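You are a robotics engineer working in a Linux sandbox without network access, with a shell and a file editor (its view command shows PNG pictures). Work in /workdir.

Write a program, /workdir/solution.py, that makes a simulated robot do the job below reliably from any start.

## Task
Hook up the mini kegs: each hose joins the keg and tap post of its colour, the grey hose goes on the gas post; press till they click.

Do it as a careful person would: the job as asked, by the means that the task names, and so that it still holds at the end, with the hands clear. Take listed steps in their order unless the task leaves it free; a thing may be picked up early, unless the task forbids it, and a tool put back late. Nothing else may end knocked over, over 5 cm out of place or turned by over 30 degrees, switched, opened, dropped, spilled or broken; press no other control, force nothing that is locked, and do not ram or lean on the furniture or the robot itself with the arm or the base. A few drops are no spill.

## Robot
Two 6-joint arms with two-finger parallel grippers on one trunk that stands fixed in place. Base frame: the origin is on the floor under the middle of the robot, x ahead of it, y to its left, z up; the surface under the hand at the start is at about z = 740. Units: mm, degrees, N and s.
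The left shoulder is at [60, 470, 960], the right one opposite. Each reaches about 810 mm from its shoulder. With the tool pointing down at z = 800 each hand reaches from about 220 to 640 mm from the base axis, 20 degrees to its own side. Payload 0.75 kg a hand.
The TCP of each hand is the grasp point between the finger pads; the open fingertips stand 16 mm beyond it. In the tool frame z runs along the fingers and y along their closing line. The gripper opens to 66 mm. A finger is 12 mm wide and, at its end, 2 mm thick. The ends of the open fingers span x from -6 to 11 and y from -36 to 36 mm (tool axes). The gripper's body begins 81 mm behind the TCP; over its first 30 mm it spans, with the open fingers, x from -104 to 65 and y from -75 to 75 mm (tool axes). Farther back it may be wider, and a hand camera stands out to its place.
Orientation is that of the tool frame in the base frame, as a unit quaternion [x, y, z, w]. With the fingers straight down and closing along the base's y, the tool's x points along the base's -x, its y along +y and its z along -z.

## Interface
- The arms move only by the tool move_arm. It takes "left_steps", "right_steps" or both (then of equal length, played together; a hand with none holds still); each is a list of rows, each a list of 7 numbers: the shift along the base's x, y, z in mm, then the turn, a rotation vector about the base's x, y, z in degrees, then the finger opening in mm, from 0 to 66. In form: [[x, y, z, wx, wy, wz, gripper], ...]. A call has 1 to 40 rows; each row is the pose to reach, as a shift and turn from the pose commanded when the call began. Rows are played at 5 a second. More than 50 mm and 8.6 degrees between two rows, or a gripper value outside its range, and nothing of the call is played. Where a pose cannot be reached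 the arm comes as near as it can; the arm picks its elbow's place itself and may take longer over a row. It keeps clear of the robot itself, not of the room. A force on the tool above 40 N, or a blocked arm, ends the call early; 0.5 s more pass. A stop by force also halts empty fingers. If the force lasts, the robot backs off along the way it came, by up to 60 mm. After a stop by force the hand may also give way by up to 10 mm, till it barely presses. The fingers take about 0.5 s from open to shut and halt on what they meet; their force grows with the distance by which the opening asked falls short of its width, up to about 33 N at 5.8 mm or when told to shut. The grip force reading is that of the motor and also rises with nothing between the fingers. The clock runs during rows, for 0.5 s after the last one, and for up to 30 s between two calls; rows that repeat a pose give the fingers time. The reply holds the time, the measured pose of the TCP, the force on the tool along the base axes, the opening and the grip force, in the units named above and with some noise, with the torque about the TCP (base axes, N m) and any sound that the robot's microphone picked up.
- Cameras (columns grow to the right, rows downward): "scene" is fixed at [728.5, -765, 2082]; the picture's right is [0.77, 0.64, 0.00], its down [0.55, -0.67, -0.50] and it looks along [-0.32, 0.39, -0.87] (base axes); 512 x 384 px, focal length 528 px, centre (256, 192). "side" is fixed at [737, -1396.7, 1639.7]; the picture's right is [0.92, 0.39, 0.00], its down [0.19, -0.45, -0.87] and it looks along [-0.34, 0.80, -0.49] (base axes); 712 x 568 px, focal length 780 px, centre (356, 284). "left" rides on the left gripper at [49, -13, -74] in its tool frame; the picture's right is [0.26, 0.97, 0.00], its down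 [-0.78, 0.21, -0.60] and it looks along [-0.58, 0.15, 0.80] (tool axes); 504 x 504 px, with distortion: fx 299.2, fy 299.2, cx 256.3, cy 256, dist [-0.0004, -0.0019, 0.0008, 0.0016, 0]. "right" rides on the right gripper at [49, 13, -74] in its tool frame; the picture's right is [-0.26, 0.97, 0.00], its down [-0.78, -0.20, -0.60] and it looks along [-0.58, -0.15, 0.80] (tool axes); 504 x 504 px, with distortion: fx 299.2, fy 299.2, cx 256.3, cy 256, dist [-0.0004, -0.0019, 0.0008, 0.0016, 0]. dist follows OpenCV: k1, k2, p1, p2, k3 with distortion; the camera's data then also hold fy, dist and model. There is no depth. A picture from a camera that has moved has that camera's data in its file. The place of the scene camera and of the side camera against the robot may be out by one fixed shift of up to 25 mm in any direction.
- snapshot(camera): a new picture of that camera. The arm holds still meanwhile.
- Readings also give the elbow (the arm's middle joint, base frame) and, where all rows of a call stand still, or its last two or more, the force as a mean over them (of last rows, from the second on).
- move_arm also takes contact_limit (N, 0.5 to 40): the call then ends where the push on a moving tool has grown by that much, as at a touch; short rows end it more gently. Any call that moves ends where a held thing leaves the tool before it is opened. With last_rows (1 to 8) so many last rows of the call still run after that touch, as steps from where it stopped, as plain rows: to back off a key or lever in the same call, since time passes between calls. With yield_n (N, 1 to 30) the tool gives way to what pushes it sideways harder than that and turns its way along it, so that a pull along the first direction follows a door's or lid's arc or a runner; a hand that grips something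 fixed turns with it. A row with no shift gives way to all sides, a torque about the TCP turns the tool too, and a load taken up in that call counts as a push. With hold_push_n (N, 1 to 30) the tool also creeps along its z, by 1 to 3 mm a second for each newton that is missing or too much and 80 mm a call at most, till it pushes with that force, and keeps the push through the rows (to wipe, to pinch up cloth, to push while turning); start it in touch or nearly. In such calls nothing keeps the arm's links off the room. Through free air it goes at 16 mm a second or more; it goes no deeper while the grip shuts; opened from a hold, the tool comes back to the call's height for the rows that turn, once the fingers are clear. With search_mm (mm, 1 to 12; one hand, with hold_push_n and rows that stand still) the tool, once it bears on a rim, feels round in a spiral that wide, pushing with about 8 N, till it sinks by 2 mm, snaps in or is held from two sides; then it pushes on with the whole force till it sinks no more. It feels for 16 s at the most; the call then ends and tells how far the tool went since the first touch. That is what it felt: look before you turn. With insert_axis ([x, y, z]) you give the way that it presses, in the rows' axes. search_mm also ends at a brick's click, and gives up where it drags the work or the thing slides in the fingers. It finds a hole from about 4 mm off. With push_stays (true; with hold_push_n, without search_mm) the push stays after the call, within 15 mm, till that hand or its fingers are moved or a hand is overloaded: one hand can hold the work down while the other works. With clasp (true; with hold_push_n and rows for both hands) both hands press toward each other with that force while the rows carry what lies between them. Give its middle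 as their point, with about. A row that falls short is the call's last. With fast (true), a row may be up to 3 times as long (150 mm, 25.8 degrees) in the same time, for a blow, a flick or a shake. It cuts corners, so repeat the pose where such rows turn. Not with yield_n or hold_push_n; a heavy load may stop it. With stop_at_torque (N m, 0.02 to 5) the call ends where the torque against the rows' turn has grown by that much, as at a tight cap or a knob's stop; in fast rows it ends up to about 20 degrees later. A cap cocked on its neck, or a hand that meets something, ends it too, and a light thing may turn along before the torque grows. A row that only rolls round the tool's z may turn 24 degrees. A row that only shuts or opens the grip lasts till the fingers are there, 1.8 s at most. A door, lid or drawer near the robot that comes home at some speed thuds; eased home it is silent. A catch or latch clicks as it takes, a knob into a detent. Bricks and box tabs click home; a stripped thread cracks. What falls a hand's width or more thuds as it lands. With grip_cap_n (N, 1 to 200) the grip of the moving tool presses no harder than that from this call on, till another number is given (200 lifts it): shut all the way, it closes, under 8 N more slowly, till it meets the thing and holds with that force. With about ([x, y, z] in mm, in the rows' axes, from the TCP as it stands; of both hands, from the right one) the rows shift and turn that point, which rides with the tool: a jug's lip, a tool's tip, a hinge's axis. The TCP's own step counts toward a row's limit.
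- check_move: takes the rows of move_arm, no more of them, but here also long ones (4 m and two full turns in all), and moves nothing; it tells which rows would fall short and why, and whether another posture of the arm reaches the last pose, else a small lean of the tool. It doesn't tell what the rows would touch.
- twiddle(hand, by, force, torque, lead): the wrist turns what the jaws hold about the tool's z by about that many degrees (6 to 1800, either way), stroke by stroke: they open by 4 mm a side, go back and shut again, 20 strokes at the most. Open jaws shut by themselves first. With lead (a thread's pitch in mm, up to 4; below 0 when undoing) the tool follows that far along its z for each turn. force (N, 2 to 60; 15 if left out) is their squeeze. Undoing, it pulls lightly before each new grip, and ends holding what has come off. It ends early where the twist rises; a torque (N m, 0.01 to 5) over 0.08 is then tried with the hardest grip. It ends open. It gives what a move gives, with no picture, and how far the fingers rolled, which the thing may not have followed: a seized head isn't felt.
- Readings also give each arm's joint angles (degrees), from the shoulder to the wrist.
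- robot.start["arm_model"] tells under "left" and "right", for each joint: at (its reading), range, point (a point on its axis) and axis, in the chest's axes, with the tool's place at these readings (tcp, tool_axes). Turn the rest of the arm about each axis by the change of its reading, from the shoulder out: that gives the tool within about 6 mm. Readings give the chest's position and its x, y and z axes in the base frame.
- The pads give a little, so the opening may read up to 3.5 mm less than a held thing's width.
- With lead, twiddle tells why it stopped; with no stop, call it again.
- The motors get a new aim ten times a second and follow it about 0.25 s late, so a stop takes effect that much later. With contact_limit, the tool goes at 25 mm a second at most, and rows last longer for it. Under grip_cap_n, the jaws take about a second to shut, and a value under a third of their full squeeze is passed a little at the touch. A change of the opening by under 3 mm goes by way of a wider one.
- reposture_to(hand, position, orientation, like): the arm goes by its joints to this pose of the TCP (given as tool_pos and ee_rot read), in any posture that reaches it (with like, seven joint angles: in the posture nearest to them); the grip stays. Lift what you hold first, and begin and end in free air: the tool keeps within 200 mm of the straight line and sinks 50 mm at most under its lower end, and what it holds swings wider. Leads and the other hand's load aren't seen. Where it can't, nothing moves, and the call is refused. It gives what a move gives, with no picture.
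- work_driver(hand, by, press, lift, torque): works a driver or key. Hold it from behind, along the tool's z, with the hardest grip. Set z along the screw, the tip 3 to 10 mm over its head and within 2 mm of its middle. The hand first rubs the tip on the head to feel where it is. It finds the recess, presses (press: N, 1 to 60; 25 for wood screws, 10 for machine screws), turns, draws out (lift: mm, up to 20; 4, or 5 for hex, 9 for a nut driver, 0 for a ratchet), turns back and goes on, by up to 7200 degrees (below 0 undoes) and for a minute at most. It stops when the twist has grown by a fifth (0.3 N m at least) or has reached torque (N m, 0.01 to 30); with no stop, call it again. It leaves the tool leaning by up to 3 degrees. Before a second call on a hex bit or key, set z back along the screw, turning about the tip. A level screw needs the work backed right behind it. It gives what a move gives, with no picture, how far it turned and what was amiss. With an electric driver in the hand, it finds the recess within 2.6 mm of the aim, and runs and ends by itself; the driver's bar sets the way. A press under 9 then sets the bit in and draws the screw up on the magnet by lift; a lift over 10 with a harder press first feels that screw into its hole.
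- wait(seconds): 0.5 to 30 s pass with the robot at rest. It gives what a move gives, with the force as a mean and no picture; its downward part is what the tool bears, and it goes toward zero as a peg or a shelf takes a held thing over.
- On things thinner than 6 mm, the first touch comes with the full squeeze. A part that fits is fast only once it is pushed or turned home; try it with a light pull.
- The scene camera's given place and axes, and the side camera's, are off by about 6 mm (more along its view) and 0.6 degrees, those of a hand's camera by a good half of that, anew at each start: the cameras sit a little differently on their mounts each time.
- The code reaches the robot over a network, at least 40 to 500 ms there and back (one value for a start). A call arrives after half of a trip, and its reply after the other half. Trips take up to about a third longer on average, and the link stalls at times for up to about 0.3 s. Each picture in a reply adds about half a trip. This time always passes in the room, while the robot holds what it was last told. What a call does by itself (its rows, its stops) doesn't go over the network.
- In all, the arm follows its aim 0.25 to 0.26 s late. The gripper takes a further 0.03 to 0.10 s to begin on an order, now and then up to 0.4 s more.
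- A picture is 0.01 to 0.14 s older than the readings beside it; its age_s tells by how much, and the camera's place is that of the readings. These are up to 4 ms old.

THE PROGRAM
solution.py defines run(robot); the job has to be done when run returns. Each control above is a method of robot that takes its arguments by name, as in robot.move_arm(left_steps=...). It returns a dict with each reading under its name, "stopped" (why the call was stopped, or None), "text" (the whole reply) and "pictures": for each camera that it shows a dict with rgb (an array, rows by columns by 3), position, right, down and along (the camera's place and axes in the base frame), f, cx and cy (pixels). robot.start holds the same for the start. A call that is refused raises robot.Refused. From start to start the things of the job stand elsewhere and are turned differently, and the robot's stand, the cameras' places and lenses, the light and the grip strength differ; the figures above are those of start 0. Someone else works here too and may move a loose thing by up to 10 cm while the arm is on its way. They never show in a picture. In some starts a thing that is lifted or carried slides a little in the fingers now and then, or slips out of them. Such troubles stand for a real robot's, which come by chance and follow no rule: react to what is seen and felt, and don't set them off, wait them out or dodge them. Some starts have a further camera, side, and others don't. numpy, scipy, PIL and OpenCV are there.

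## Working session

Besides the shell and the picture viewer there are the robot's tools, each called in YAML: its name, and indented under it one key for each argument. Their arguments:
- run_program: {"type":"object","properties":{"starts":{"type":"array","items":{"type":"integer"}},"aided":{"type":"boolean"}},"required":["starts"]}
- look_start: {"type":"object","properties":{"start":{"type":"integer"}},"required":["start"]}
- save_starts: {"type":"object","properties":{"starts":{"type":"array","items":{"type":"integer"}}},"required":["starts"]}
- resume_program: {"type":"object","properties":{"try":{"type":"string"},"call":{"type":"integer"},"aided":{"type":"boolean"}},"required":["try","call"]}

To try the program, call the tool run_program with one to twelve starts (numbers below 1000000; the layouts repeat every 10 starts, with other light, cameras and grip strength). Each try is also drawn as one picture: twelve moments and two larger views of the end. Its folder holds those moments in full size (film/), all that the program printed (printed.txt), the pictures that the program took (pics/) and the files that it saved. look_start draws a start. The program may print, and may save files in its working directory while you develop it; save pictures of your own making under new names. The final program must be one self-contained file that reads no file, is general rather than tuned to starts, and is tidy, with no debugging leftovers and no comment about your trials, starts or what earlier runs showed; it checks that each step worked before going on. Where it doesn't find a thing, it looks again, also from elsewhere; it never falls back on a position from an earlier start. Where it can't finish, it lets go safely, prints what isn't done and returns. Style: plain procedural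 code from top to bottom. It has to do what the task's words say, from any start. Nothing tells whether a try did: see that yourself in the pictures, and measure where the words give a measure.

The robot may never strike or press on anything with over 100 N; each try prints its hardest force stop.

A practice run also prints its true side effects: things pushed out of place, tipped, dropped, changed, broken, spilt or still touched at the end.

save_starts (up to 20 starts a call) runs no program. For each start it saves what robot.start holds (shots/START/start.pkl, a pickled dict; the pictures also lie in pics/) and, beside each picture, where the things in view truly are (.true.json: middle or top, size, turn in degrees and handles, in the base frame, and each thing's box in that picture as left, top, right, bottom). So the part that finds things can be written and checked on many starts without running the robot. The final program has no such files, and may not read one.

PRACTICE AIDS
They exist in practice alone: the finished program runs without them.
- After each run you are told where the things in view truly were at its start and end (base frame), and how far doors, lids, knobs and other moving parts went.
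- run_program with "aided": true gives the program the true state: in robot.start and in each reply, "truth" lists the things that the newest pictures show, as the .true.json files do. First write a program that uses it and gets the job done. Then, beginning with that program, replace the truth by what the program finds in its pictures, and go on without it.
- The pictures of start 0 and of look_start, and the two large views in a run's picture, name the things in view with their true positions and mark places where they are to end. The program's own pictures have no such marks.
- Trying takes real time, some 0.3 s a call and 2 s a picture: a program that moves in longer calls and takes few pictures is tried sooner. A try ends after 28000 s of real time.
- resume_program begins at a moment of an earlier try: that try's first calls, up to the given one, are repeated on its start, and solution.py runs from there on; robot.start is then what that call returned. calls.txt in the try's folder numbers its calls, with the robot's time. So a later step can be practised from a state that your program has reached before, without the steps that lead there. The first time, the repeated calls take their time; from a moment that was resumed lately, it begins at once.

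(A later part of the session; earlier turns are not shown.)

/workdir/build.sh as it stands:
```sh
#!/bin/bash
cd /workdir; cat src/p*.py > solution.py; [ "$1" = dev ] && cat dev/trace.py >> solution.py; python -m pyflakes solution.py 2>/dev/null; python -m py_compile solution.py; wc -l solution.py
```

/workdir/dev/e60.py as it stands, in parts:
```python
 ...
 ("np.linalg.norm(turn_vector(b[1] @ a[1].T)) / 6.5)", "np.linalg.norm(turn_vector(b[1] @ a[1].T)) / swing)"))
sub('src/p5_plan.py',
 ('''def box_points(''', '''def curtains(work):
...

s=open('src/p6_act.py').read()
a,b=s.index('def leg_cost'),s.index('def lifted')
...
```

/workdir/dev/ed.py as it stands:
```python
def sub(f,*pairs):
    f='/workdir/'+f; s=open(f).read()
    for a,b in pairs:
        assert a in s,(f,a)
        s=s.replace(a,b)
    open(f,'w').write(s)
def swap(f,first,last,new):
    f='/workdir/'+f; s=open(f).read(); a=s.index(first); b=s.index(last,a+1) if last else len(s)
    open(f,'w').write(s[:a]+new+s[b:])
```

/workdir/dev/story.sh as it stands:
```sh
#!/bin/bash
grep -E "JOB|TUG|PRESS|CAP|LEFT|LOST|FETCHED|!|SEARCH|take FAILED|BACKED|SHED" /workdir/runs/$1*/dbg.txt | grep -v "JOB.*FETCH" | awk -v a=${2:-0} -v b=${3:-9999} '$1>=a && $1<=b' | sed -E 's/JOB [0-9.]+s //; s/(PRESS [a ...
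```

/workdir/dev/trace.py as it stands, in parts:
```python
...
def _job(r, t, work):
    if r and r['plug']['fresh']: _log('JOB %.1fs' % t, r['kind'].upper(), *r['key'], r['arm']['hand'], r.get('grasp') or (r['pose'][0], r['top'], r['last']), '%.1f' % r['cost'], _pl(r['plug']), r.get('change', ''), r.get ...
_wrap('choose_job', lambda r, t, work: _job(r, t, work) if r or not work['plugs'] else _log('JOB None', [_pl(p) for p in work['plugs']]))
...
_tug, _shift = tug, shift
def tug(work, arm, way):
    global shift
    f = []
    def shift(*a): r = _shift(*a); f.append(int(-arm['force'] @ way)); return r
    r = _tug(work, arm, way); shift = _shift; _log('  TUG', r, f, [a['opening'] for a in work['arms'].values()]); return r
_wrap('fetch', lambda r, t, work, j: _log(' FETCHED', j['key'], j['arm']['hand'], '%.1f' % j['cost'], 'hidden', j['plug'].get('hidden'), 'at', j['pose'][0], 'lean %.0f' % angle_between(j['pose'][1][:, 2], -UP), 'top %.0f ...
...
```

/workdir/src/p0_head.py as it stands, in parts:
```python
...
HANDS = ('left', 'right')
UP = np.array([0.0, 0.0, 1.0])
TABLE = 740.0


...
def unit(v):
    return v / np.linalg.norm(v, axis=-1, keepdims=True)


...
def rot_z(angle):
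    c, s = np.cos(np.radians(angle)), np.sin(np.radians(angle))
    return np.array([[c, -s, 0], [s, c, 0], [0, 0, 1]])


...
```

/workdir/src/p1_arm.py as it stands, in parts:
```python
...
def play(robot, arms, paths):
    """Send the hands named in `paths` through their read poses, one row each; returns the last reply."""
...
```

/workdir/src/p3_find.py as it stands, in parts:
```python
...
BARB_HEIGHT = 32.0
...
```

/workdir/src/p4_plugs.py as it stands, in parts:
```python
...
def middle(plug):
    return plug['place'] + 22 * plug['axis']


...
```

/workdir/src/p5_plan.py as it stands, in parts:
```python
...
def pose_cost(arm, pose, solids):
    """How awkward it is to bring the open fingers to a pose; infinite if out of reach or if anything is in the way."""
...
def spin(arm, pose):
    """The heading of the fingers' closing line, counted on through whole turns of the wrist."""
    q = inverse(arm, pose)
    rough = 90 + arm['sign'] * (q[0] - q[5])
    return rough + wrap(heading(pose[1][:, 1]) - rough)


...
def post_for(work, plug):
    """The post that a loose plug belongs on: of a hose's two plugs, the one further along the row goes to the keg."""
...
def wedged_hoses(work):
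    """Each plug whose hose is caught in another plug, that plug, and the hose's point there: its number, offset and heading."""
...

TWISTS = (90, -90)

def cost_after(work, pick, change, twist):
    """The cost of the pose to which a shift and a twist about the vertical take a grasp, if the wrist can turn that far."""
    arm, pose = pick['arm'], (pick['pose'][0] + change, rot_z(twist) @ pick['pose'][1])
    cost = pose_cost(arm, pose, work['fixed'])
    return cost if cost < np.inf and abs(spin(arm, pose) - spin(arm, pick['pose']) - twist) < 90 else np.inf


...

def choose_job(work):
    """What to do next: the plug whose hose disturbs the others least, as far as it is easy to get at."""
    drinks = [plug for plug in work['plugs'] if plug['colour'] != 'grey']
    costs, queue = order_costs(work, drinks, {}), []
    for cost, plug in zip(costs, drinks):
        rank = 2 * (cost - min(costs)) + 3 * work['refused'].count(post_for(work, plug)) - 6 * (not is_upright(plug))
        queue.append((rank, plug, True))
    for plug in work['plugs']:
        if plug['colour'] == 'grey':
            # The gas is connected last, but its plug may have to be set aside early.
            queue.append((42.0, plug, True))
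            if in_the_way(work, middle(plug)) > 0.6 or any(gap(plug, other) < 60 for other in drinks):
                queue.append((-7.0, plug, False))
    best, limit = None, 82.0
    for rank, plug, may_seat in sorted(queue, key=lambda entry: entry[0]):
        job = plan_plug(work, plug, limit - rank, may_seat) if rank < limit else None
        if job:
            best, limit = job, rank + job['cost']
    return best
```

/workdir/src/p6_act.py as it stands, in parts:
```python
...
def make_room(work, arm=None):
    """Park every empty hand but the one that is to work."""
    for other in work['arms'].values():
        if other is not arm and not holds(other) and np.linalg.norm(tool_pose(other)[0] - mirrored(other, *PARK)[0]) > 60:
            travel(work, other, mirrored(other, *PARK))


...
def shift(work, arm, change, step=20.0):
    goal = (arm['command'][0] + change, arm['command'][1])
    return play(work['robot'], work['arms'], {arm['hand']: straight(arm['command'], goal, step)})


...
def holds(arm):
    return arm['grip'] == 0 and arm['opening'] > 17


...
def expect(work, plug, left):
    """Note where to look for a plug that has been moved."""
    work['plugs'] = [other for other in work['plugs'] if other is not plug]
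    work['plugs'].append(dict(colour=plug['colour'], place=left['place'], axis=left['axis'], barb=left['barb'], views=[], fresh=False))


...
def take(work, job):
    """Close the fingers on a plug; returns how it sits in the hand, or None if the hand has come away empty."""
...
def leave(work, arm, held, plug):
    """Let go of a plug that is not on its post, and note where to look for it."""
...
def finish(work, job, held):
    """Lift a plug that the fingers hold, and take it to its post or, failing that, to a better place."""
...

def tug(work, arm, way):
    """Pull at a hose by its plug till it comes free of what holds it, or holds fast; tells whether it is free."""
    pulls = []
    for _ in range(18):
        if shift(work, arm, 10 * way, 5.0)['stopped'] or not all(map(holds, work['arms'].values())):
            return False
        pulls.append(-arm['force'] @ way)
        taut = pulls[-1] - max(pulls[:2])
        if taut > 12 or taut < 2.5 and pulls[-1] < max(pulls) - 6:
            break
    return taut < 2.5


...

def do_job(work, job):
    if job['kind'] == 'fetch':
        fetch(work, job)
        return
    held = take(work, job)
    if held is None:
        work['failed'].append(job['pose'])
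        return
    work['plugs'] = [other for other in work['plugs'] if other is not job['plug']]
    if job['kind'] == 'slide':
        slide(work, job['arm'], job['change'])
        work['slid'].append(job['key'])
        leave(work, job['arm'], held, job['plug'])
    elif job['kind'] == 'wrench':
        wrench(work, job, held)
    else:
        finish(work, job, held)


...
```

run_program:
  starts: [160,170,180,190,200,220]
  aided: true

```text
start 160: the program crashed; ended at 154 s after 77 calls; force stops 0; side effects: keg hose yellow a is still touched; keg hose red b is still touched; picture: runs/056_start160/film.png
truly, at the start (base frame, mm): yellow hose middle [305.0, -104.0, 753.0]; yellow hose plug middle [301.0, 207.0, 763.0], turned -25.0 degrees; yellow hose plug middle [304.0, -352.0, 763.0], turned 31.0 degrees; red hose middle [299.0, 1.0, 757.0]; red hose plug middle [313.0, 250.0, 762.0], turned -124.0 degrees; red hose plug middle [320.0, -308.0, 763.0], turned 160.0 degrees; blue hose middle [407.0, -65.0, 752.0]; blue hose plug middle [379.0, 185.0, 762.0], turned 120.0 degrees; blue hose plug middle [377.0, -372.0, 764.0], turned 159.0 degrees; grey gas hose middle [432.0, -476.0, 806.0]; grey hose plug middle [347.0, -365.0, 766.0], turned 57.0 degrees
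truly, at the end (base frame, mm): yellow hose middle [317.0, -27.0, 767.0]; yellow hose plug middle [302.0, 256.0, 832.0], turned -25.0 degrees; yellow hose plug middle [288.0, -211.0, 758.0], turned -22.0 degrees; red hose middle [338.0, -93.0, 780.0]; red hose plug middle [308.0, 168.0, 765.0], turned -75.0 degrees; red hose plug middle [321.0, -267.0, 857.0], turned 7.0 degrees; blue hose middle [410.0, -65.0, 750.0]; blue hose plug middle [379.0, 185.0, 762.0], turned 120.0 degrees; blue hose plug middle [385.0, -371.0, 764.0], turned 156.0 degrees; grey gas hose middle [436.0, -475.0, 806.0]; grey hose plug middle [353.0, -367.0, 766.0], turned 69.0 degrees
Traceback (most recent call last):
  File "solution.py", line 2121, in run
    if capped: raise RuntimeError('cap')
               ^^^^^^^^^^^^^^^^^^^^^^^^^
RuntimeError: cap

start 170: the program crashed; ended at 171 s after 74 calls; force stops 0; side effects: keg hose yellow a is still touched; keg hose red b is still touched; picture: runs/056_start170/film.png
truly, at the start (base frame, mm): yellow hose middle [305.0, -104.0, 753.0]; yellow hose plug middle [301.0, 207.0, 763.0], turned -25.0 degrees; yellow hose plug middle [304.0, -352.0, 763.0], turned 31.0 degrees; red hose middle [299.0, 1.0, 757.0]; red hose plug middle [313.0, 250.0, 762.0], turned -124.0 degrees; red hose plug middle [320.0, -308.0, 763.0], turned 160.0 degrees; blue hose middle [407.0, -65.0, 752.0]; blue hose plug middle [379.0, 185.0, 762.0], turned 120.0 degrees; blue hose plug middle [377.0, -372.0, 764.0], turned 159.0 degrees; grey gas hose middle [432.0, -476.0, 806.0]; grey hose plug middle [347.0, -365.0, 766.0], turned 57.0 degrees
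truly, at the end (base frame, mm): yellow hose middle [336.0, -45.0, 765.0]; yellow hose plug middle [297.0, 249.0, 825.0], turned -13.0 degrees; yellow hose plug middle [332.0, -298.0, 762.0], turned 84.0 degrees; red hose middle [240.0, -31.0, 774.0]; red hose plug middle [293.0, 235.0, 764.0], turned -83.0 degrees; red hose plug middle [306.0, -274.0, 850.0], turned -96.0 degrees; blue hose middle [408.0, -64.0, 750.0]; blue hose plug middle [379.0, 185.0, 762.0], turned 121.0 degrees; blue hose plug middle [378.0, -370.0, 764.0], turned 158.0 degrees; grey gas hose middle [430.0, -473.0, 806.0]; grey hose plug middle [346.0, -365.0, 766.0], turned 65.0 degrees
Traceback (most recent call last):
  File "solution.py", line 2121, in run
    if capped: raise RuntimeError('cap')
               ^^^^^^^^^^^^^^^^^^^^^^^^^
RuntimeError: cap

start 180: the program crashed; ended at 152 s after 72 calls; force stops 0; side effects: keg hose yellow a is still touched; keg hose red b is still touched; picture: runs/056_start180/film.png
truly, at the start (base frame, mm): yellow hose middle [305.0, -104.0, 753.0]; yellow hose plug middle [301.0, 207.0, 763.0], turned -25.0 degrees; yellow hose plug middle [304.0, -352.0, 763.0], turned 31.0 degrees; red hose middle [299.0, 1.0, 757.0]; red hose plug middle [313.0, 250.0, 762.0], turned -124.0 degrees; red hose plug middle [320.0, -308.0, 763.0], turned 160.0 degrees; blue hose middle [407.0, -65.0, 752.0]; blue hose plug middle [379.0, 185.0, 762.0], turned 120.0 degrees; blue hose plug middle [377.0, -372.0, 764.0], turned 159.0 degrees; grey gas hose middle [432.0, -476.0, 806.0]; grey hose plug middle [347.0, -365.0, 766.0], turned 57.0 degrees
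truly, at the end (base frame, mm): yellow hose middle [343.0, -67.0, 825.0]; yellow hose plug middle [299.0, 222.0, 824.0], turned -15.0 degrees; yellow hose plug middle [341.0, -295.0, 831.0], turned 138.0 degrees; red hose middle [242.0, -83.0, 778.0]; red hose plug middle [280.0, 180.0, 764.0], turned -90.0 degrees; red hose plug middle [308.0, -277.0, 847.0], turned -47.0 degrees; blue hose middle [407.0, -65.0, 752.0]; blue hose plug middle [379.0, 185.0, 762.0], turned 120.0 degrees; blue hose plug middle [377.0, -372.0, 764.0], turned 159.0 degrees; grey gas hose middle [432.0, -476.0, 806.0]; grey hose plug middle [347.0, -365.0, 766.0], turned 57.0 degrees
Traceback (most recent call last):
  File "solution.py", line 2121, in run
    if capped: raise RuntimeError('cap')
               ^^^^^^^^^^^^^^^^^^^^^^^^^
RuntimeError: cap

start 190: the program crashed; ended at 147 s after 74 calls; force stops 0; side effects: keg hose yellow a is still touched; keg hose red b is still touched; picture: runs/056_start190/film.png
truly, at the start (base frame, mm): yellow hose middle [305.0, -104.0, 753.0]; yellow hose plug middle [301.0, 207.0, 763.0], turned -25.0 degrees; yellow hose plug middle [304.0, -352.0, 763.0], turned 31.0 degrees; red hose middle [299.0, 1.0, 757.0]; red hose plug middle [313.0, 250.0, 762.0], turned -124.0 degrees; red hose plug middle [320.0, -308.0, 763.0], turned 160.0 degrees; blue hose middle [407.0, -65.0, 752.0]; blue hose plug middle [379.0, 185.0, 762.0], turned 120.0 degrees; blue hose plug middle [377.0, -372.0, 764.0], turned 159.0 degrees; grey gas hose middle [432.0, -476.0, 806.0]; grey hose plug middle [347.0, -365.0, 766.0], turned 57.0 degrees
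truly, at the end (base frame, mm): yellow hose middle [326.0, -41.0, 770.0]; yellow hose plug middle [306.0, 234.0, 837.0], turned -31.0 degrees; yellow hose plug middle [278.0, -238.0, 758.0], turned 56.0 degrees; red hose middle [354.0, -90.0, 782.0]; red hose plug middle [340.0, 191.0, 757.0], turned -112.0 degrees; red hose plug middle [321.0, -267.0, 856.0], turned 7.0 degrees; blue hose middle [407.0, -65.0, 752.0]; blue hose plug middle [381.0, 185.0, 762.0], turned 120.0 degrees; blue hose plug middle [377.0, -372.0, 764.0], turned 159.0 degrees; grey gas hose middle [432.0, -476.0, 806.0]; grey hose plug middle [347.0, -365.0, 766.0], turned 57.0 degrees
Traceback (most recent call last):
  File "solution.py", line 2121, in run
    if capped: raise RuntimeError('cap')
               ^^^^^^^^^^^^^^^^^^^^^^^^^
RuntimeError: cap

start 200: the program crashed; ended at 175 s after 80 calls; force stops 0; side effects: keg hose yellow a is still touched; keg hose red b is still touched; picture: runs/056_start200/film.png
truly, at the start (base frame, mm): yellow hose middle [305.0, -104.0, 753.0]; yellow hose plug middle [301.0, 207.0, 763.0], turned -25.0 degrees; yellow hose plug middle [304.0, -352.0, 763.0], turned 31.0 degrees; red hose middle [299.0, 1.0, 757.0]; red hose plug middle [313.0, 250.0, 762.0], turned -124.0 degrees; red hose plug middle [320.0, -308.0, 763.0], turned 160.0 degrees; blue hose middle [407.0, -65.0, 752.0]; blue hose plug middle [379.0, 185.0, 762.0], turned 120.0 degrees; blue hose plug middle [377.0, -372.0, 764.0], turned 159.0 degrees; grey gas hose middle [432.0, -476.0, 806.0]; grey hose plug middle [347.0, -365.0, 766.0], turned 57.0 degrees
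truly, at the end (base frame, mm): yellow hose middle [381.0, -24.0, 772.0]; yellow hose plug middle [297.0, 248.0, 824.0], turned -11.0 degrees; yellow hose plug middle [387.0, -252.0, 755.0], turned -152.0 degrees; red hose middle [274.0, 26.0, 775.0]; red hose plug middle [297.0, 248.0, 764.0], turned -147.0 degrees; red hose plug middle [317.0, -266.0, 845.0], turned 166.0 degrees; blue hose middle [407.0, -66.0, 748.0]; blue hose plug middle [379.0, 185.0, 762.0], turned 120.0 degrees; blue hose plug middle [404.0, -377.0, 753.0], turned 59.0 degrees; grey gas hose middle [434.0, -480.0, 804.0]; grey hose plug middle [351.0, -370.0, 763.0], turned 60.0 degrees
Traceback (most recent call last):
  File "solution.py", line 2121, in run
    if capped: raise RuntimeError('cap')
               ^^^^^^^^^^^^^^^^^^^^^^^^^
RuntimeError: cap

start 220: the program crashed; ended at 165 s after 73 calls; force stops 0; side effects: keg hose yellow a is still touched; keg hose red b is still touched; picture: runs/056_start220/film.png
truly, at the start (base frame, mm): yellow hose middle [305.0, -104.0, 753.0]; yellow hose plug middle [301.0, 207.0, 763.0], turned -25.0 degrees; yellow hose plug middle [304.0, -352.0, 763.0], turned 31.0 degrees; red hose middle [299.0, 1.0, 757.0]; red hose plug middle [313.0, 250.0, 762.0], turned -124.0 degrees; red hose plug middle [320.0, -308.0, 763.0], turned 160.0 degrees; blue hose middle [407.0, -65.0, 752.0]; blue hose plug middle [379.0, 185.0, 762.0], turned 120.0 degrees; blue hose plug middle [377.0, -372.0, 764.0], turned 159.0 degrees; grey gas hose middle [432.0, -476.0, 806.0]; grey hose plug middle [347.0, -365.0, 766.0], turned 57.0 degrees
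truly, at the end (base frame, mm): yellow hose middle [327.0, -52.0, 777.0]; yellow hose plug middle [301.0, 223.0, 834.0], turned -17.0 degrees; yellow hose plug middle [360.0, -235.0, 753.0], turned 86.0 degrees; red hose middle [242.0, -86.0, 781.0]; red hose plug middle [279.0, 178.0, 764.0], turned -89.0 degrees; red hose plug middle [310.0, -280.0, 850.0], turned -49.0 degrees; blue hose middle [416.0, -65.0, 750.0]; blue hose plug middle [379.0, 185.0, 762.0], turned 121.0 degrees; blue hose plug middle [387.0, -369.0, 764.0], turned 154.0 degrees; grey gas hose middle [435.0, -474.0, 805.0]; grey hose plug middle [355.0, -363.0, 766.0], turned 69.0 degrees
Traceback (most recent call last):
  File "solution.py", line 2121, in run
    if capped: raise RuntimeError('cap')
               ^^^^^^^^^^^^^^^^^^^^^^^^^
RuntimeError: cap
```

```bash
cd /workdir; for d in runs/056_start*; do echo == $d; grep -E "twists|JOB|TUG|before|after|lifted|FAILED|!" $d/dbg.txt | sed -E 's/ [bg]\[[^]]*\] t[0-9]+//g; s/\.[0-9]([] ])/\1/g; s/ +/ /g; s/\. / /g' | cut -c1-130; done
```

```text
== runs/056_start160
 0 twists (-160,)
 99 JOB 1.5s WRENCH tap red right (26, 0, 0, 0) 0 red[ 314 -316 762] t2 b70 m0.55 [-160, 160, -160] (26, 0, 0, 0)
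 139 before #28 y[ 272 -252 757] t96 r[ 321 -268 776] t5
 151 TUG True [6, 7, 8, 7, 8, 9, 8, 10, 12, 5] [22.8, 22]
 151 after #29 y[ 283 -208 758] t96 r[ 324 -264 775] t16
 154 lifted #30 y[ 288 -211 758] t96 r[ 321 -267 857] t15
== runs/056_start170
 0 twists (100,)
 107 JOB 1.5s WRENCH tap red right (26, 0, 195, 0) 0 red[ 315 -315 762] t2 b70 m0.55 [100, -100, 100] (26, 0, 0, 0)
 154 before #28 y[ 346 -300 763] t7 r[ 307 -273 765] t2
 167 TUG True [6, 9, 6, 9, 10, 12, 12, 13, 6] [22.8, 22]
 167 after #29 y[ 327 -296 763] t1 r[ 309 -267 767] t13
 171 lifted #30 y[ 332 -298 762] t0 r[ 306 -274 850] t12
== runs/056_start180
 0 twists (160,)
 98 JOB 1.0s WRENCH tap red right (26, 0, 195, 0) 0 red[ 315 -315 762] t2 b69 m0.55 [160, -160, 160] (26, 0, 0, 0)
 142 before #28 y[ 347 -296 766] t25 r[ 307 -279 766] t3
 149 TUG True [8, 9, 14, 16, 12, 9] [22.5, 22]
 149 after #29 y[ 343 -289 768] t37 r[ 310 -269 767] t3
 152 lifted #30 y[ 342 -295 830] t71 r[ 308 -277 847] t3
== runs/056_start190
 0 twists (-160,)
 98 JOB 1.6s WRENCH tap red right (26, 0, 0, 0) 0 red[ 314 -316 761] t2 b69 m0.54 [-160, 160, -160] (26, 0, 0, 0)
 136 before #28 y[ 269 -250 761] t107 r[ 321 -267 775] t4
 144 TUG True [7, 7, 6, 6, 8, 7, 11, 4] [22.9, 22]
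 144 after #29 y[ 278 -236 759] t96 r[ 323 -265 774] t5
 147 lifted #30 y[ 278 -238 758] t96 r[ 321 -267 856] t5
== runs/056_start200
 0 twists (100,)
 104 JOB 1.6s WRENCH tap red right (26, 0, 195, 0) 0 red[ 314 -316 762] t2 b69 m0.53 [100, -100, 100] (26, 0, 0, 0)
 147 before #28 y[ 353 -287 763] t45 r[ 307 -275 765] t2
 162 TUG False [7, 8, 8, 7, 11, 13, 14, 15, 18, 17, 21] [22.7, 23]
 162 after #29 y[ 337 -251 766] t68 r[ 302 -254 769] t3
 167 before #30 y[ 333 -296 758] t96 r[ 317 -260 769] t3
 171 TUG True [10, 15, 4] [22.9, 22]
 171 after #31 y[ 388 -251 756] t92 r[ 322 -261 765] t2
 174 lifted #32 y[ 387 -252 755] t96 r[ 317 -266 845] t4
== runs/056_start220
 0 twists (160,)
 104 JOB 1.8s WRENCH tap red right (26, 0, 195, 0) 0 red[ 314 -315 761] t2 b69 m0.54 [160, -160, 160] (26, 0, 0, 0)
 153 before #28 y[ 358 -268 763] t40 r[ 309 -282 766] t4
 161 TUG True [6, 6, 8, 10, 7, 12, 5] [22.5, 23]
 161 after #29 y[ 360 -235 753] t96 r[ 312 -278 766] t3
 165 lifted #30 y[ 360 -235 753] t96 r[ 310 -280 850] t4
```

```bash
cd /workdir; python - <<'E'
import sys; sys.path.insert(0,'dev')
from ed import *
swap('src/p5_plan.py','TWISTS = (90','def choose_job','''def cost_after(work, pick, change, angle):
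    """The cost of the pose to which a shift and a twist about the vertical take a grasp, if the wrist can turn that far."""
    arm, pose = pick['arm'], (pick['pose'][0] + change, rot_z(angle) @ pick['pose'][1])
    cost = pose_cost(arm, pose, work['fixed'])
    return cost if cost < np.inf and abs(spin(arm, pose) - spin(arm, pick['pose']) - angle) < 90 else np.inf


def plan_wrench(work):
    """A job for both hands that frees a hose which is wedged in the side of another plug; None if there is none."""
    for plug, other, _, offset, _ in wedged_hoses(work):
        twins = [twin for twin in work['plugs'] if twin['colour'] == plug['colour'] and twin is not plug]
        if offset[2] > BARB_HEIGHT or not twins or len(work['wrenched']) > 3:
            continue
        way = unit((middle(twins[0]) - middle(other)) * LEVEL)
        holders = [(pick['cost'] + cost_after(work, pick, 45 * way + 8 * UP, angle) + (abs(angle) < 160), pick, angle)
                   for pick in body_grasps(work, other) for angle in (160, -160, 100, -100)]
        cost, holder, angle = min(holders, key=lambda entry: entry[0], default=(np.inf, None, 0))
        anchors = [(pick['cost'] + cost_after(work, pick, 200 * way + 65 * UP, 0), pick)
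                   for pick in body_grasps(work, twins[0]) if holder and pick['arm'] is not holder['arm']]
        extra, anchor = min(anchors, key=lambda entry: entry[0], default=(np.inf, None))
        if cost + extra < np.inf:
            return dict(holder, kind='wrench', key=post_for(work, other), cost=cost + extra, way=way, angle=angle, caught=plug,
                        anchor=dict(anchor, kind='stand', key=post_for(work, twins[0])))
    return None


''')
swap('src/p6_act.py','def tug(','def do_job','''def twist(work, arm, angle):
    place, axes = arm['command']
    path = [(place, rot_z(part) @ axes) for part in np.linspace(0, angle, 21)[1:]]
    play(work['robot'], work['arms'], {arm['hand']: path})


def tug(work, holder, puller, way, angle):
    """Twist a plug to and fro and pull at the hose that is wedged in it, till that stays slack; tells whether it does."""
    pulls, reach = [], 0
    twist(work, holder, angle)
    while len(pulls) < 34 and reach < 200:
        if shift(work, puller, 10 * way, 5.0)['stopped'] or not holds(holder) or not holds(puller):
            return False
        pulls.append(-puller['force'] @ way)
        taut, reach = np.array(pulls) - np.mean(pulls[:2]), reach + 10
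        if taut[-1] > 12:
            angle, reach = -angle, reach - 40
            shift(work, puller, -40 * way)
            twist(work, holder, angle)
        elif taut.max() > 3.5 and taut[-4:].max() < 1.5 and reach > 90:
            break
    shift(work, puller, -50 * way)
    return taut[-4:].max() < 3.5


def wrench(work, job, held):
    """Free a held plug of the hose that is wedged in it, with the other hand holding that hose by its far plug."""
    arm, anchor, way = job['arm'], job['anchor'], job['way']
    work['wrenched'].append(job['key'])
    far_end = take(work, anchor)
    if far_end is None:
        leave(work, arm, held, job['plug'])
        expect(work, anchor['plug'], anchor['plug'])
        return
    work['plugs'] = [other for other in work['plugs'] if other is not anchor['plug']]
    shift(work, arm, 45 * way + 8 * UP, 8.0)
    shift(work, anchor['arm'], 65 * UP)
    free = tug(work, arm, anchor['arm'], way, job['angle'])
    expect(work, job['caught'], dict(job['caught'], place=job['plug']['place'] + 110 * way))
    finish(work, anchor, far_end)
    make_room(work, arm)
    finish(work, dict(job, kind='seat' if free else 'stand'), held)


''')
sub('src/p0_head.py',("UP = np.array([0.0, 0.0, 1.0])\n","UP = np.array([0.0, 0.0, 1.0])\nLEVEL = np.array([1.0, 1.0, 0.0])\n"))
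sub('dev/trace.py',("def tug(work, arm, way):","def tug(work, holder, arm, way, angle):"),("_tug(work, arm, way)","_tug(work, holder, arm, way, angle)"),("r.get('twists', '')","r.get('angle', '')"))
E
cat src/p2_calib.py; sed -n 120,175p src/p3_find.py
```

```text
# ---------------------------------------------------------------- pictures and calibration

# Survey poses of the left hand (x, y, z, azimuth, lean); the right hand's are their mirror image.
SURVEY = [(330, 20, 1000, 0, 0), (320, 130, 950, -25, -10), (300, 280, 950, 5, -15), (330, 430, 990, 20, -10),
          (430, 440, 1000, -75, 0), (450, 320, 1015, -5, 35), (400, 250, 1000, 65, 10), (460, 270, 1015, -50, 25),
          (450, 190, 1015, 20, 8), (440, 100, 1015, -35, 15)]
WOOD = np.array([170.0, 131.0, 86.0])


def look(robot, arm):
    """An undistorted picture from a hand's camera, with the read tool pose at which it was taken."""
    picture = robot.snapshot(camera=arm['hand'])['pictures'][arm['hand']]
    lens = np.array([[picture['f'], 0, picture['cx']], [0, picture.get('fy', picture['f']), picture['cy']], [0, 0, 1]])
    rgb = cv2.undistort(np.ascontiguousarray(picture['rgb']), lens, np.array(picture.get('dist', [0.0] * 5)))
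    axes = picture_axes(picture) @ arm['mount'][1].T
    view = dict(hand=arm['hand'], rgb=rgb, focal=np.diag(lens)[:2], centre=lens[:2, 2], joints=arm['joints'],
                read=(picture['position'] - axes @ arm['mount'][0], axes), opening=arm['opening'])
    place_view(arm, view)
    return view


def camera_pose(arm, view, error):
    """True tool pose and true camera pose of a view, for given joint offsets and mount errors."""
    place, axes = corrected(arm, view['read'], view['joints'], error)
    return (place, axes), (place + axes @ (arm['mount'][0] + error[9:]), axes @ turn(error[6:9]) @ arm['mount'][1])


def place_view(arm, view):
    view['tool'], view['camera'] = camera_pose(arm, view, arm['error'])
    view['gain'] = arm['gain']


def project(view, points, camera=None):
    """Pixels of points; what is behind the camera lands far outside the picture."""
    place, axes = camera or view['camera']
    local = (points - place) @ axes
    return np.where(local[..., 2:] > 5, local[..., :2] / np.maximum(local[..., 2:], 5), -9) * view['focal'] + view['centre']


def rays(view, pixels, camera=None):
    flat = (pixels - view['centre']) / view['focal']
    return np.concatenate([flat, np.ones_like(flat[..., :1])], -1) @ (camera or view['camera'])[1].T


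def on_level(view, pixels, height, camera=None):
    """Where the lines of sight through pixels meet a level plane."""
    place, along = (camera or view['camera'])[0], rays(view, pixels, camera)
    return place + along * (height - place[2]) / np.minimum(along[..., 2:], -1e-3)


def sample(image, pixels):
    """Interpolated values of an image at an array of pixels; zero outside."""
    flat = pixels.reshape(-1, 2).astype(np.float32)
    padded = np.concatenate([flat, np.zeros((-len(flat) % 1024, 2), np.float32)]).reshape(-1, 1024, 2)
    values = cv2.remap(image, padded, None, cv2.INTER_LINEAR)
    return values.reshape(-1, *image.shape[2:])[:len(flat)].reshape(*pixels.shape[:-1], *image.shape[2:])


def level_grid(x_range, y_range, height, step):
    x, y = np.meshgrid(np.arange(*x_range, step), np.arange(*y_range, step), indexing='ij')
    return np.stack([x, y, np.full(x.shape, height)], -1).astype(np.float32)


def grain_features(view):
    """Features of the table's grain, found in the picture as it would look from straight above."""
    y = view['camera'][0][1]
    pixels = project(view, level_grid((220, 720), (y - 330, y + 330), TABLE, 1.0)).astype(np.float32)
    top = np.log(cv2.GaussianBlur(sample(view['rgb'], pixels), (0, 0), 0.8).astype(np.float32) + 4)
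    light, tint = top.mean(2), top[..., :2] - top[..., 1:]
    lit = light > np.percentile(light, 95) - 0.8
    mask = lit & (np.linalg.norm(tint - np.median(tint[lit], axis=0), axis=2) < 0.22)
    mask = cv2.erode(cv2.morphologyEx(mask.astype(np.uint8), cv2.MORPH_CLOSE, np.ones((3, 3))), np.ones((9, 9)))
    smooth = cv2.GaussianBlur(light * mask, (0, 0), 7) / (cv2.GaussianBlur(mask.astype(np.float32), (0, 0), 7) + 1e-4)
    grain = np.clip(128 + 1500 * cv2.GaussianBlur((light - smooth) * mask, (0, 0), 0.7), 0, 255).astype(np.uint8)
    keys, codes = cv2.SIFT_create(1500, contrastThreshold=0.02).detectAndCompute(grain, cv2.erode(mask, np.ones((7, 7))))
    if len(keys) < 20:
        return None
    found = sample(pixels, np.array([key.pt for key in keys])).astype(float)
    return found, on_level(view, found, TABLE)[:, :2], codes


def match_grain(first, second):
    """Pixels in two views that show the same spots of the table."""
    if first is None or second is None:
        return None
    gaps = 2 * 512.0 ** 2 - 2 * first[2] @ second[2].T
    gaps[np.abs(first[1][:, None, 1] - second[1][None, :, 1]) > 130] = 1e9
    best = np.argpartition(gaps, 1, axis=1)[:, :2]
    near = np.take_along_axis(gaps, best, 1)
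    a = np.flatnonzero((near[:, 0] < 0.64 * near[:, 1]) & (near[:, 0] <= gaps.min(0)[best[:, 0]]))
    b = best[a, 0]
    if len(a) < 12:
        return None
    plane, agree = cv2.findHomography(first[1][a], second[1][b], cv2.RANSAC, 1.5)
    if plane is None or agree.sum() < 12:
        return None
    keep = np.flatnonzero(agree)
    stretch = np.linalg.lstsq(np.c_[first[1][a[keep]], np.ones(len(keep))], second[1][b[keep]], rcond=None)[0][:2]
    if np.abs(stretch - np.eye(2)).max() > 0.45:
        return None
    keep = keep[::1 + len(keep) // 50]
    return first[0][a[keep]], second[0][b[keep]]


def robust_fit(residuals, guess, spread, scales, begin=None, step=1e-2):
    """Gauss-Newton fit of values that lie within about `spread` of `guess`, with outliers beyond `scales` muted."""
    values = (guess if begin is None else begin).copy()
    for scale in scales:
        base = residuals(values)
        slope = np.array([residuals(values + step * e) - base for e in np.eye(len(values))]).T / step
        weighted = slope.T / (1 + (base / scale) ** 2)
        values -= np.linalg.solve(weighted @ slope + np.diag(spread ** -2.0),
                                  weighted @ base + (values - guess) / spread ** 2)
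    return values


def finger_corners(side, opening, length):
    """Corners of a finger's end in the tool frame: [tip, back][far inner, near inner, near outer, far outer]."""
    corners = np.array([[(-1.7 - 0.349 * back, 0.1 + 0.094 * back, 16 - back), (8.2 + 0.199 * back, 0.1 + 0.094 * back, 16 - back),
                         (8.2 + 0.199 * back, 1.85 + 0.444 * back, 16 - back), (-1.7 - 0.349 * back, 1.85 + 0.444 * back, 16 - back)]
                        for back in (0, length)])
    return (corners + [0, opening / 2, 0]) * [1, side, 1]


def finger_lines(arm, view, error):
    """The six straight edges of the fingers' outline in the picture: a point, the run and the normal of each."""
    corners = np.array([finger_corners(side, view['opening'], 30) for side in (-1, 1)])
    ends = project(view, corners[:, [[0, 1], [0, 0], [0, 1]], [[2, 2], [0, 1], [0, 0]]].reshape(6, 2, 3),
                   (arm['mount'][0] + error[9:], turn(error[6:9]) @ arm['mount'][1]))
    run = ends[:, 1:] - ends[:, :1]
    return ends[:, :1], run, unit(run[..., ::-1] * [1, -1])


def fit_mount(arm, views):
    """Errors of the camera's mount, from the dark fingers that stand at the same place in all views."""
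    picture = np.percentile([view['rgb'].max(2) for view in views], 70, axis=0).astype(np.float32)
    error, spread = np.zeros(12), np.array([1] * 6 + [0.4] * 3 + [5] * 3)
    for reach in (30, 20, 8, 4):
        first, run, normal = finger_lines(arm, views[0], error)
        points, steps = first + run * np.linspace(0.3, 0.8, 8)[:, None], np.arange(-reach, reach + 0.1, 0.5)
        profile = sample(picture, points[:, :, None] + normal[:, :, None] * steps[:, None])
        slope = np.abs(profile[..., 4:] - profile[..., :-4])
        weight = np.maximum(slope - 0.6 * slope.max(-1, keepdims=True), 1e-6)
        edges = points + normal * (weight @ steps[2:-2] / weight.sum(-1))[..., None]

        def residuals(trial):
            first, _, normal = finger_lines(arm, views[0], trial)
            return 3 * np.sum((edges - first) * normal, -1).ravel()

        error = robust_fit(residuals, np.zeros(12), spread, [3 * reach, reach, reach / 2], error)
    return error if np.median(np.abs(residuals(error))) < 1.5 else None


def colour_gain(views):
    """The factors that give the table's wood its usual colour in a camera's pictures."""
    wood = np.concatenate([sample(view['rgb'], project(view, level_grid((240, 430), (-500, 500), TABLE, 9))).reshape(-1, 3) for view in views])
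    gain = WOOD / np.median(wood[wood[:, 0] > 0.5 * np.percentile(wood[:, 0], 90)], axis=0)
    return np.clip(gain, 0.7 * gain[1], 1.4 * gain[1])


def calibrate(arms, views):
    """Fit both arms' joint offsets and camera mounts so that all views agree on the table's grain."""
    features = [grain_features(view) for view in views]
    pairs = [(a, b, match_grain(features[a], features[b])) for a in range(len(views)) for b in range(a)]
    pairs = [pair for pair in pairs if pair[2] is not None]
    if any(sum(views[a]['hand'] == views[b]['hand'] == hand for a, b, _ in pairs) < 8 for hand in HANDS):
        return False

    def residuals(values):
        errors = dict(zip(HANDS, values.reshape(2, 12)))
        cameras = [camera_pose(arms[view['hand']], view, errors[view['hand']])[1] for view in views]
        return np.concatenate([project(views[b], on_level(views[a], seen[0], TABLE, cameras[a]), cameras[b]) - seen[1]
                               for a, b, seen in pairs]).ravel()

    mounts = [fit_mount(arms[hand], [view for view in views if view['hand'] == hand]) for hand in HANDS]
    if any(mount is None for mount in mounts):
        return False
    spread = np.tile([0.7, 0.5, 0.5, 3, 3, 3, 0.02, 0.02, 0.02, 0.05, 0.05, 0.05], 2)
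    values = robust_fit(residuals, np.concatenate(mounts), spread, [100, 40, 15, 6, 3, 1.5, 1, 1])
    for hand, error in zip(HANDS, values.reshape(2, 12)):
        arms[hand]['error'] = error
        arms[hand]['gain'] = colour_gain([view for view in views if view['hand'] == hand])
    for view in views:
        place_view(arms[view['hand']], view)
    return np.median(np.abs(residuals(values))) < 1.0


def mirrored(arm, x, y, z, azimuth, lean):
    side = np.sign(arm['shoulder'][1])
    return np.array([x, side * y, z], float), leaning(side * azimuth, lean)


def survey(robot, arms):
    """Pictures of the whole table by both hands, which keep out of step so as to stay apart."""
    views = []
    for k in range(len(SURVEY)):
        spots = dict(left=SURVEY[k], right=SURVEY[(k + 4) % len(SURVEY)])
        play(robot, arms, {hand: by_joints(arm, [joints_for(arm, mirrored(arm, *spots[hand]))]) for hand, arm in arms.items()})
        views += [look(robot, arm) for arm in arms.values()]
    return views

        corners = {part: rims(*moved(trial), part) for part in parts}
        return np.concatenate([np.zeros(1)] + [(np.max(normals @ project(view, corners[part]).T, 1) - seen) / max(1, zoom / 2)
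                                               for view, part, zoom, normals, seen, _ in edges])

    for width in (reach, reach / 2, 0.8, 0.5):
        now, edges = moved(values), []
        for view in views:
            zoom = view['focal'][0] / np.linalg.norm(now[0] - view['camera'][0])
            edges += [(view, part, zoom, *outline_edges(view, colour, *now, part, hiders(view, *now, part), round(1.5 + width * zoom)))
                      for part in parts]
        values = robust_fit(residuals, np.zeros(5), np.array(spread) / 3, [2 + 2 * width, 1 + width, 0.5 + width / 2], values)
    visible = sum(edge[-1] for edge in edges)
    return *moved(values), (np.sum(np.abs(residuals(values)) < 1.5) - 1) / max(visible, 20)


def seeing(views, point, farthest=420.0):
    """The views that show a point clear of the fingers, from near enough."""
    return [view for view in views if np.linalg.norm(view['camera'][0] - point) < farthest
            and sample(colour_maps(view)[1], project(view, point[None]))[0] > 0.9]


def fit_post(views, colour, place, spread=(6, 6, 6), reach=4.0, covers=()):
    place, _, quality = fit_outlines(seeing(views, place), colour, place, UP, [RING],
                                     lambda view, p, a, part: [rims(p, a, NIPPLE, 1.0), *covers], (*spread, 1e-3, 1e-3), reach)
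    return place, quality


def find_posts(views):
    """The top middle of each post's ring, by (kind, colour). All posts stand in one row; the kegs' are the high ones."""
    heights = np.arange(TABLE + 58, TABLE + 200, 4.0)
    grids = np.array([level_grid((440, 660), (-560, 560), height, 2.5) for height in heights])
    spots = np.array([round_spots(level_colours(views, grid), 6, 13, 2.5) for grid in grids])
    posts = {}
    for kind, colours in (('keg', ('red', 'blue', 'yellow')), ('tap', ('red', 'blue', 'yellow', 'grey'))):
        for colour in colours:
            zone = (grids[..., 2] > TABLE + 130) == (kind == 'keg')
            for (other, _), place in posts.items():
                zone &= np.linalg.norm(grids[..., :2] - place[:2], axis=-1) > 40
                zone &= (np.abs(grids[..., 2] - place[2]) < 10) | (other != kind)
            if len(posts) > 1:
                first, second = list(posts.values())[:2]
                zone &= np.abs((grids - first) @ unit(np.cross(second - first, UP))) < 12
                zone &= np.min([np.abs(grids[..., 1] - place[1]) for place in posts.values()], axis=0) < 240
            left = spots[..., COLOURS.index(colour)] * zone
            for _ in range(4):
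                spot, likeness = grids[np.unravel_index(np.argmax(left), left.shape)].astype(float), left.max()
                place, quality = fit_post(views, colour, spot)
                if likeness > 0.1 and quality > 0.35:
                    posts[kind, colour] = place
                    break
                left[np.linalg.norm(grids - spot, axis=-1) < 20] = 0
    return posts
```

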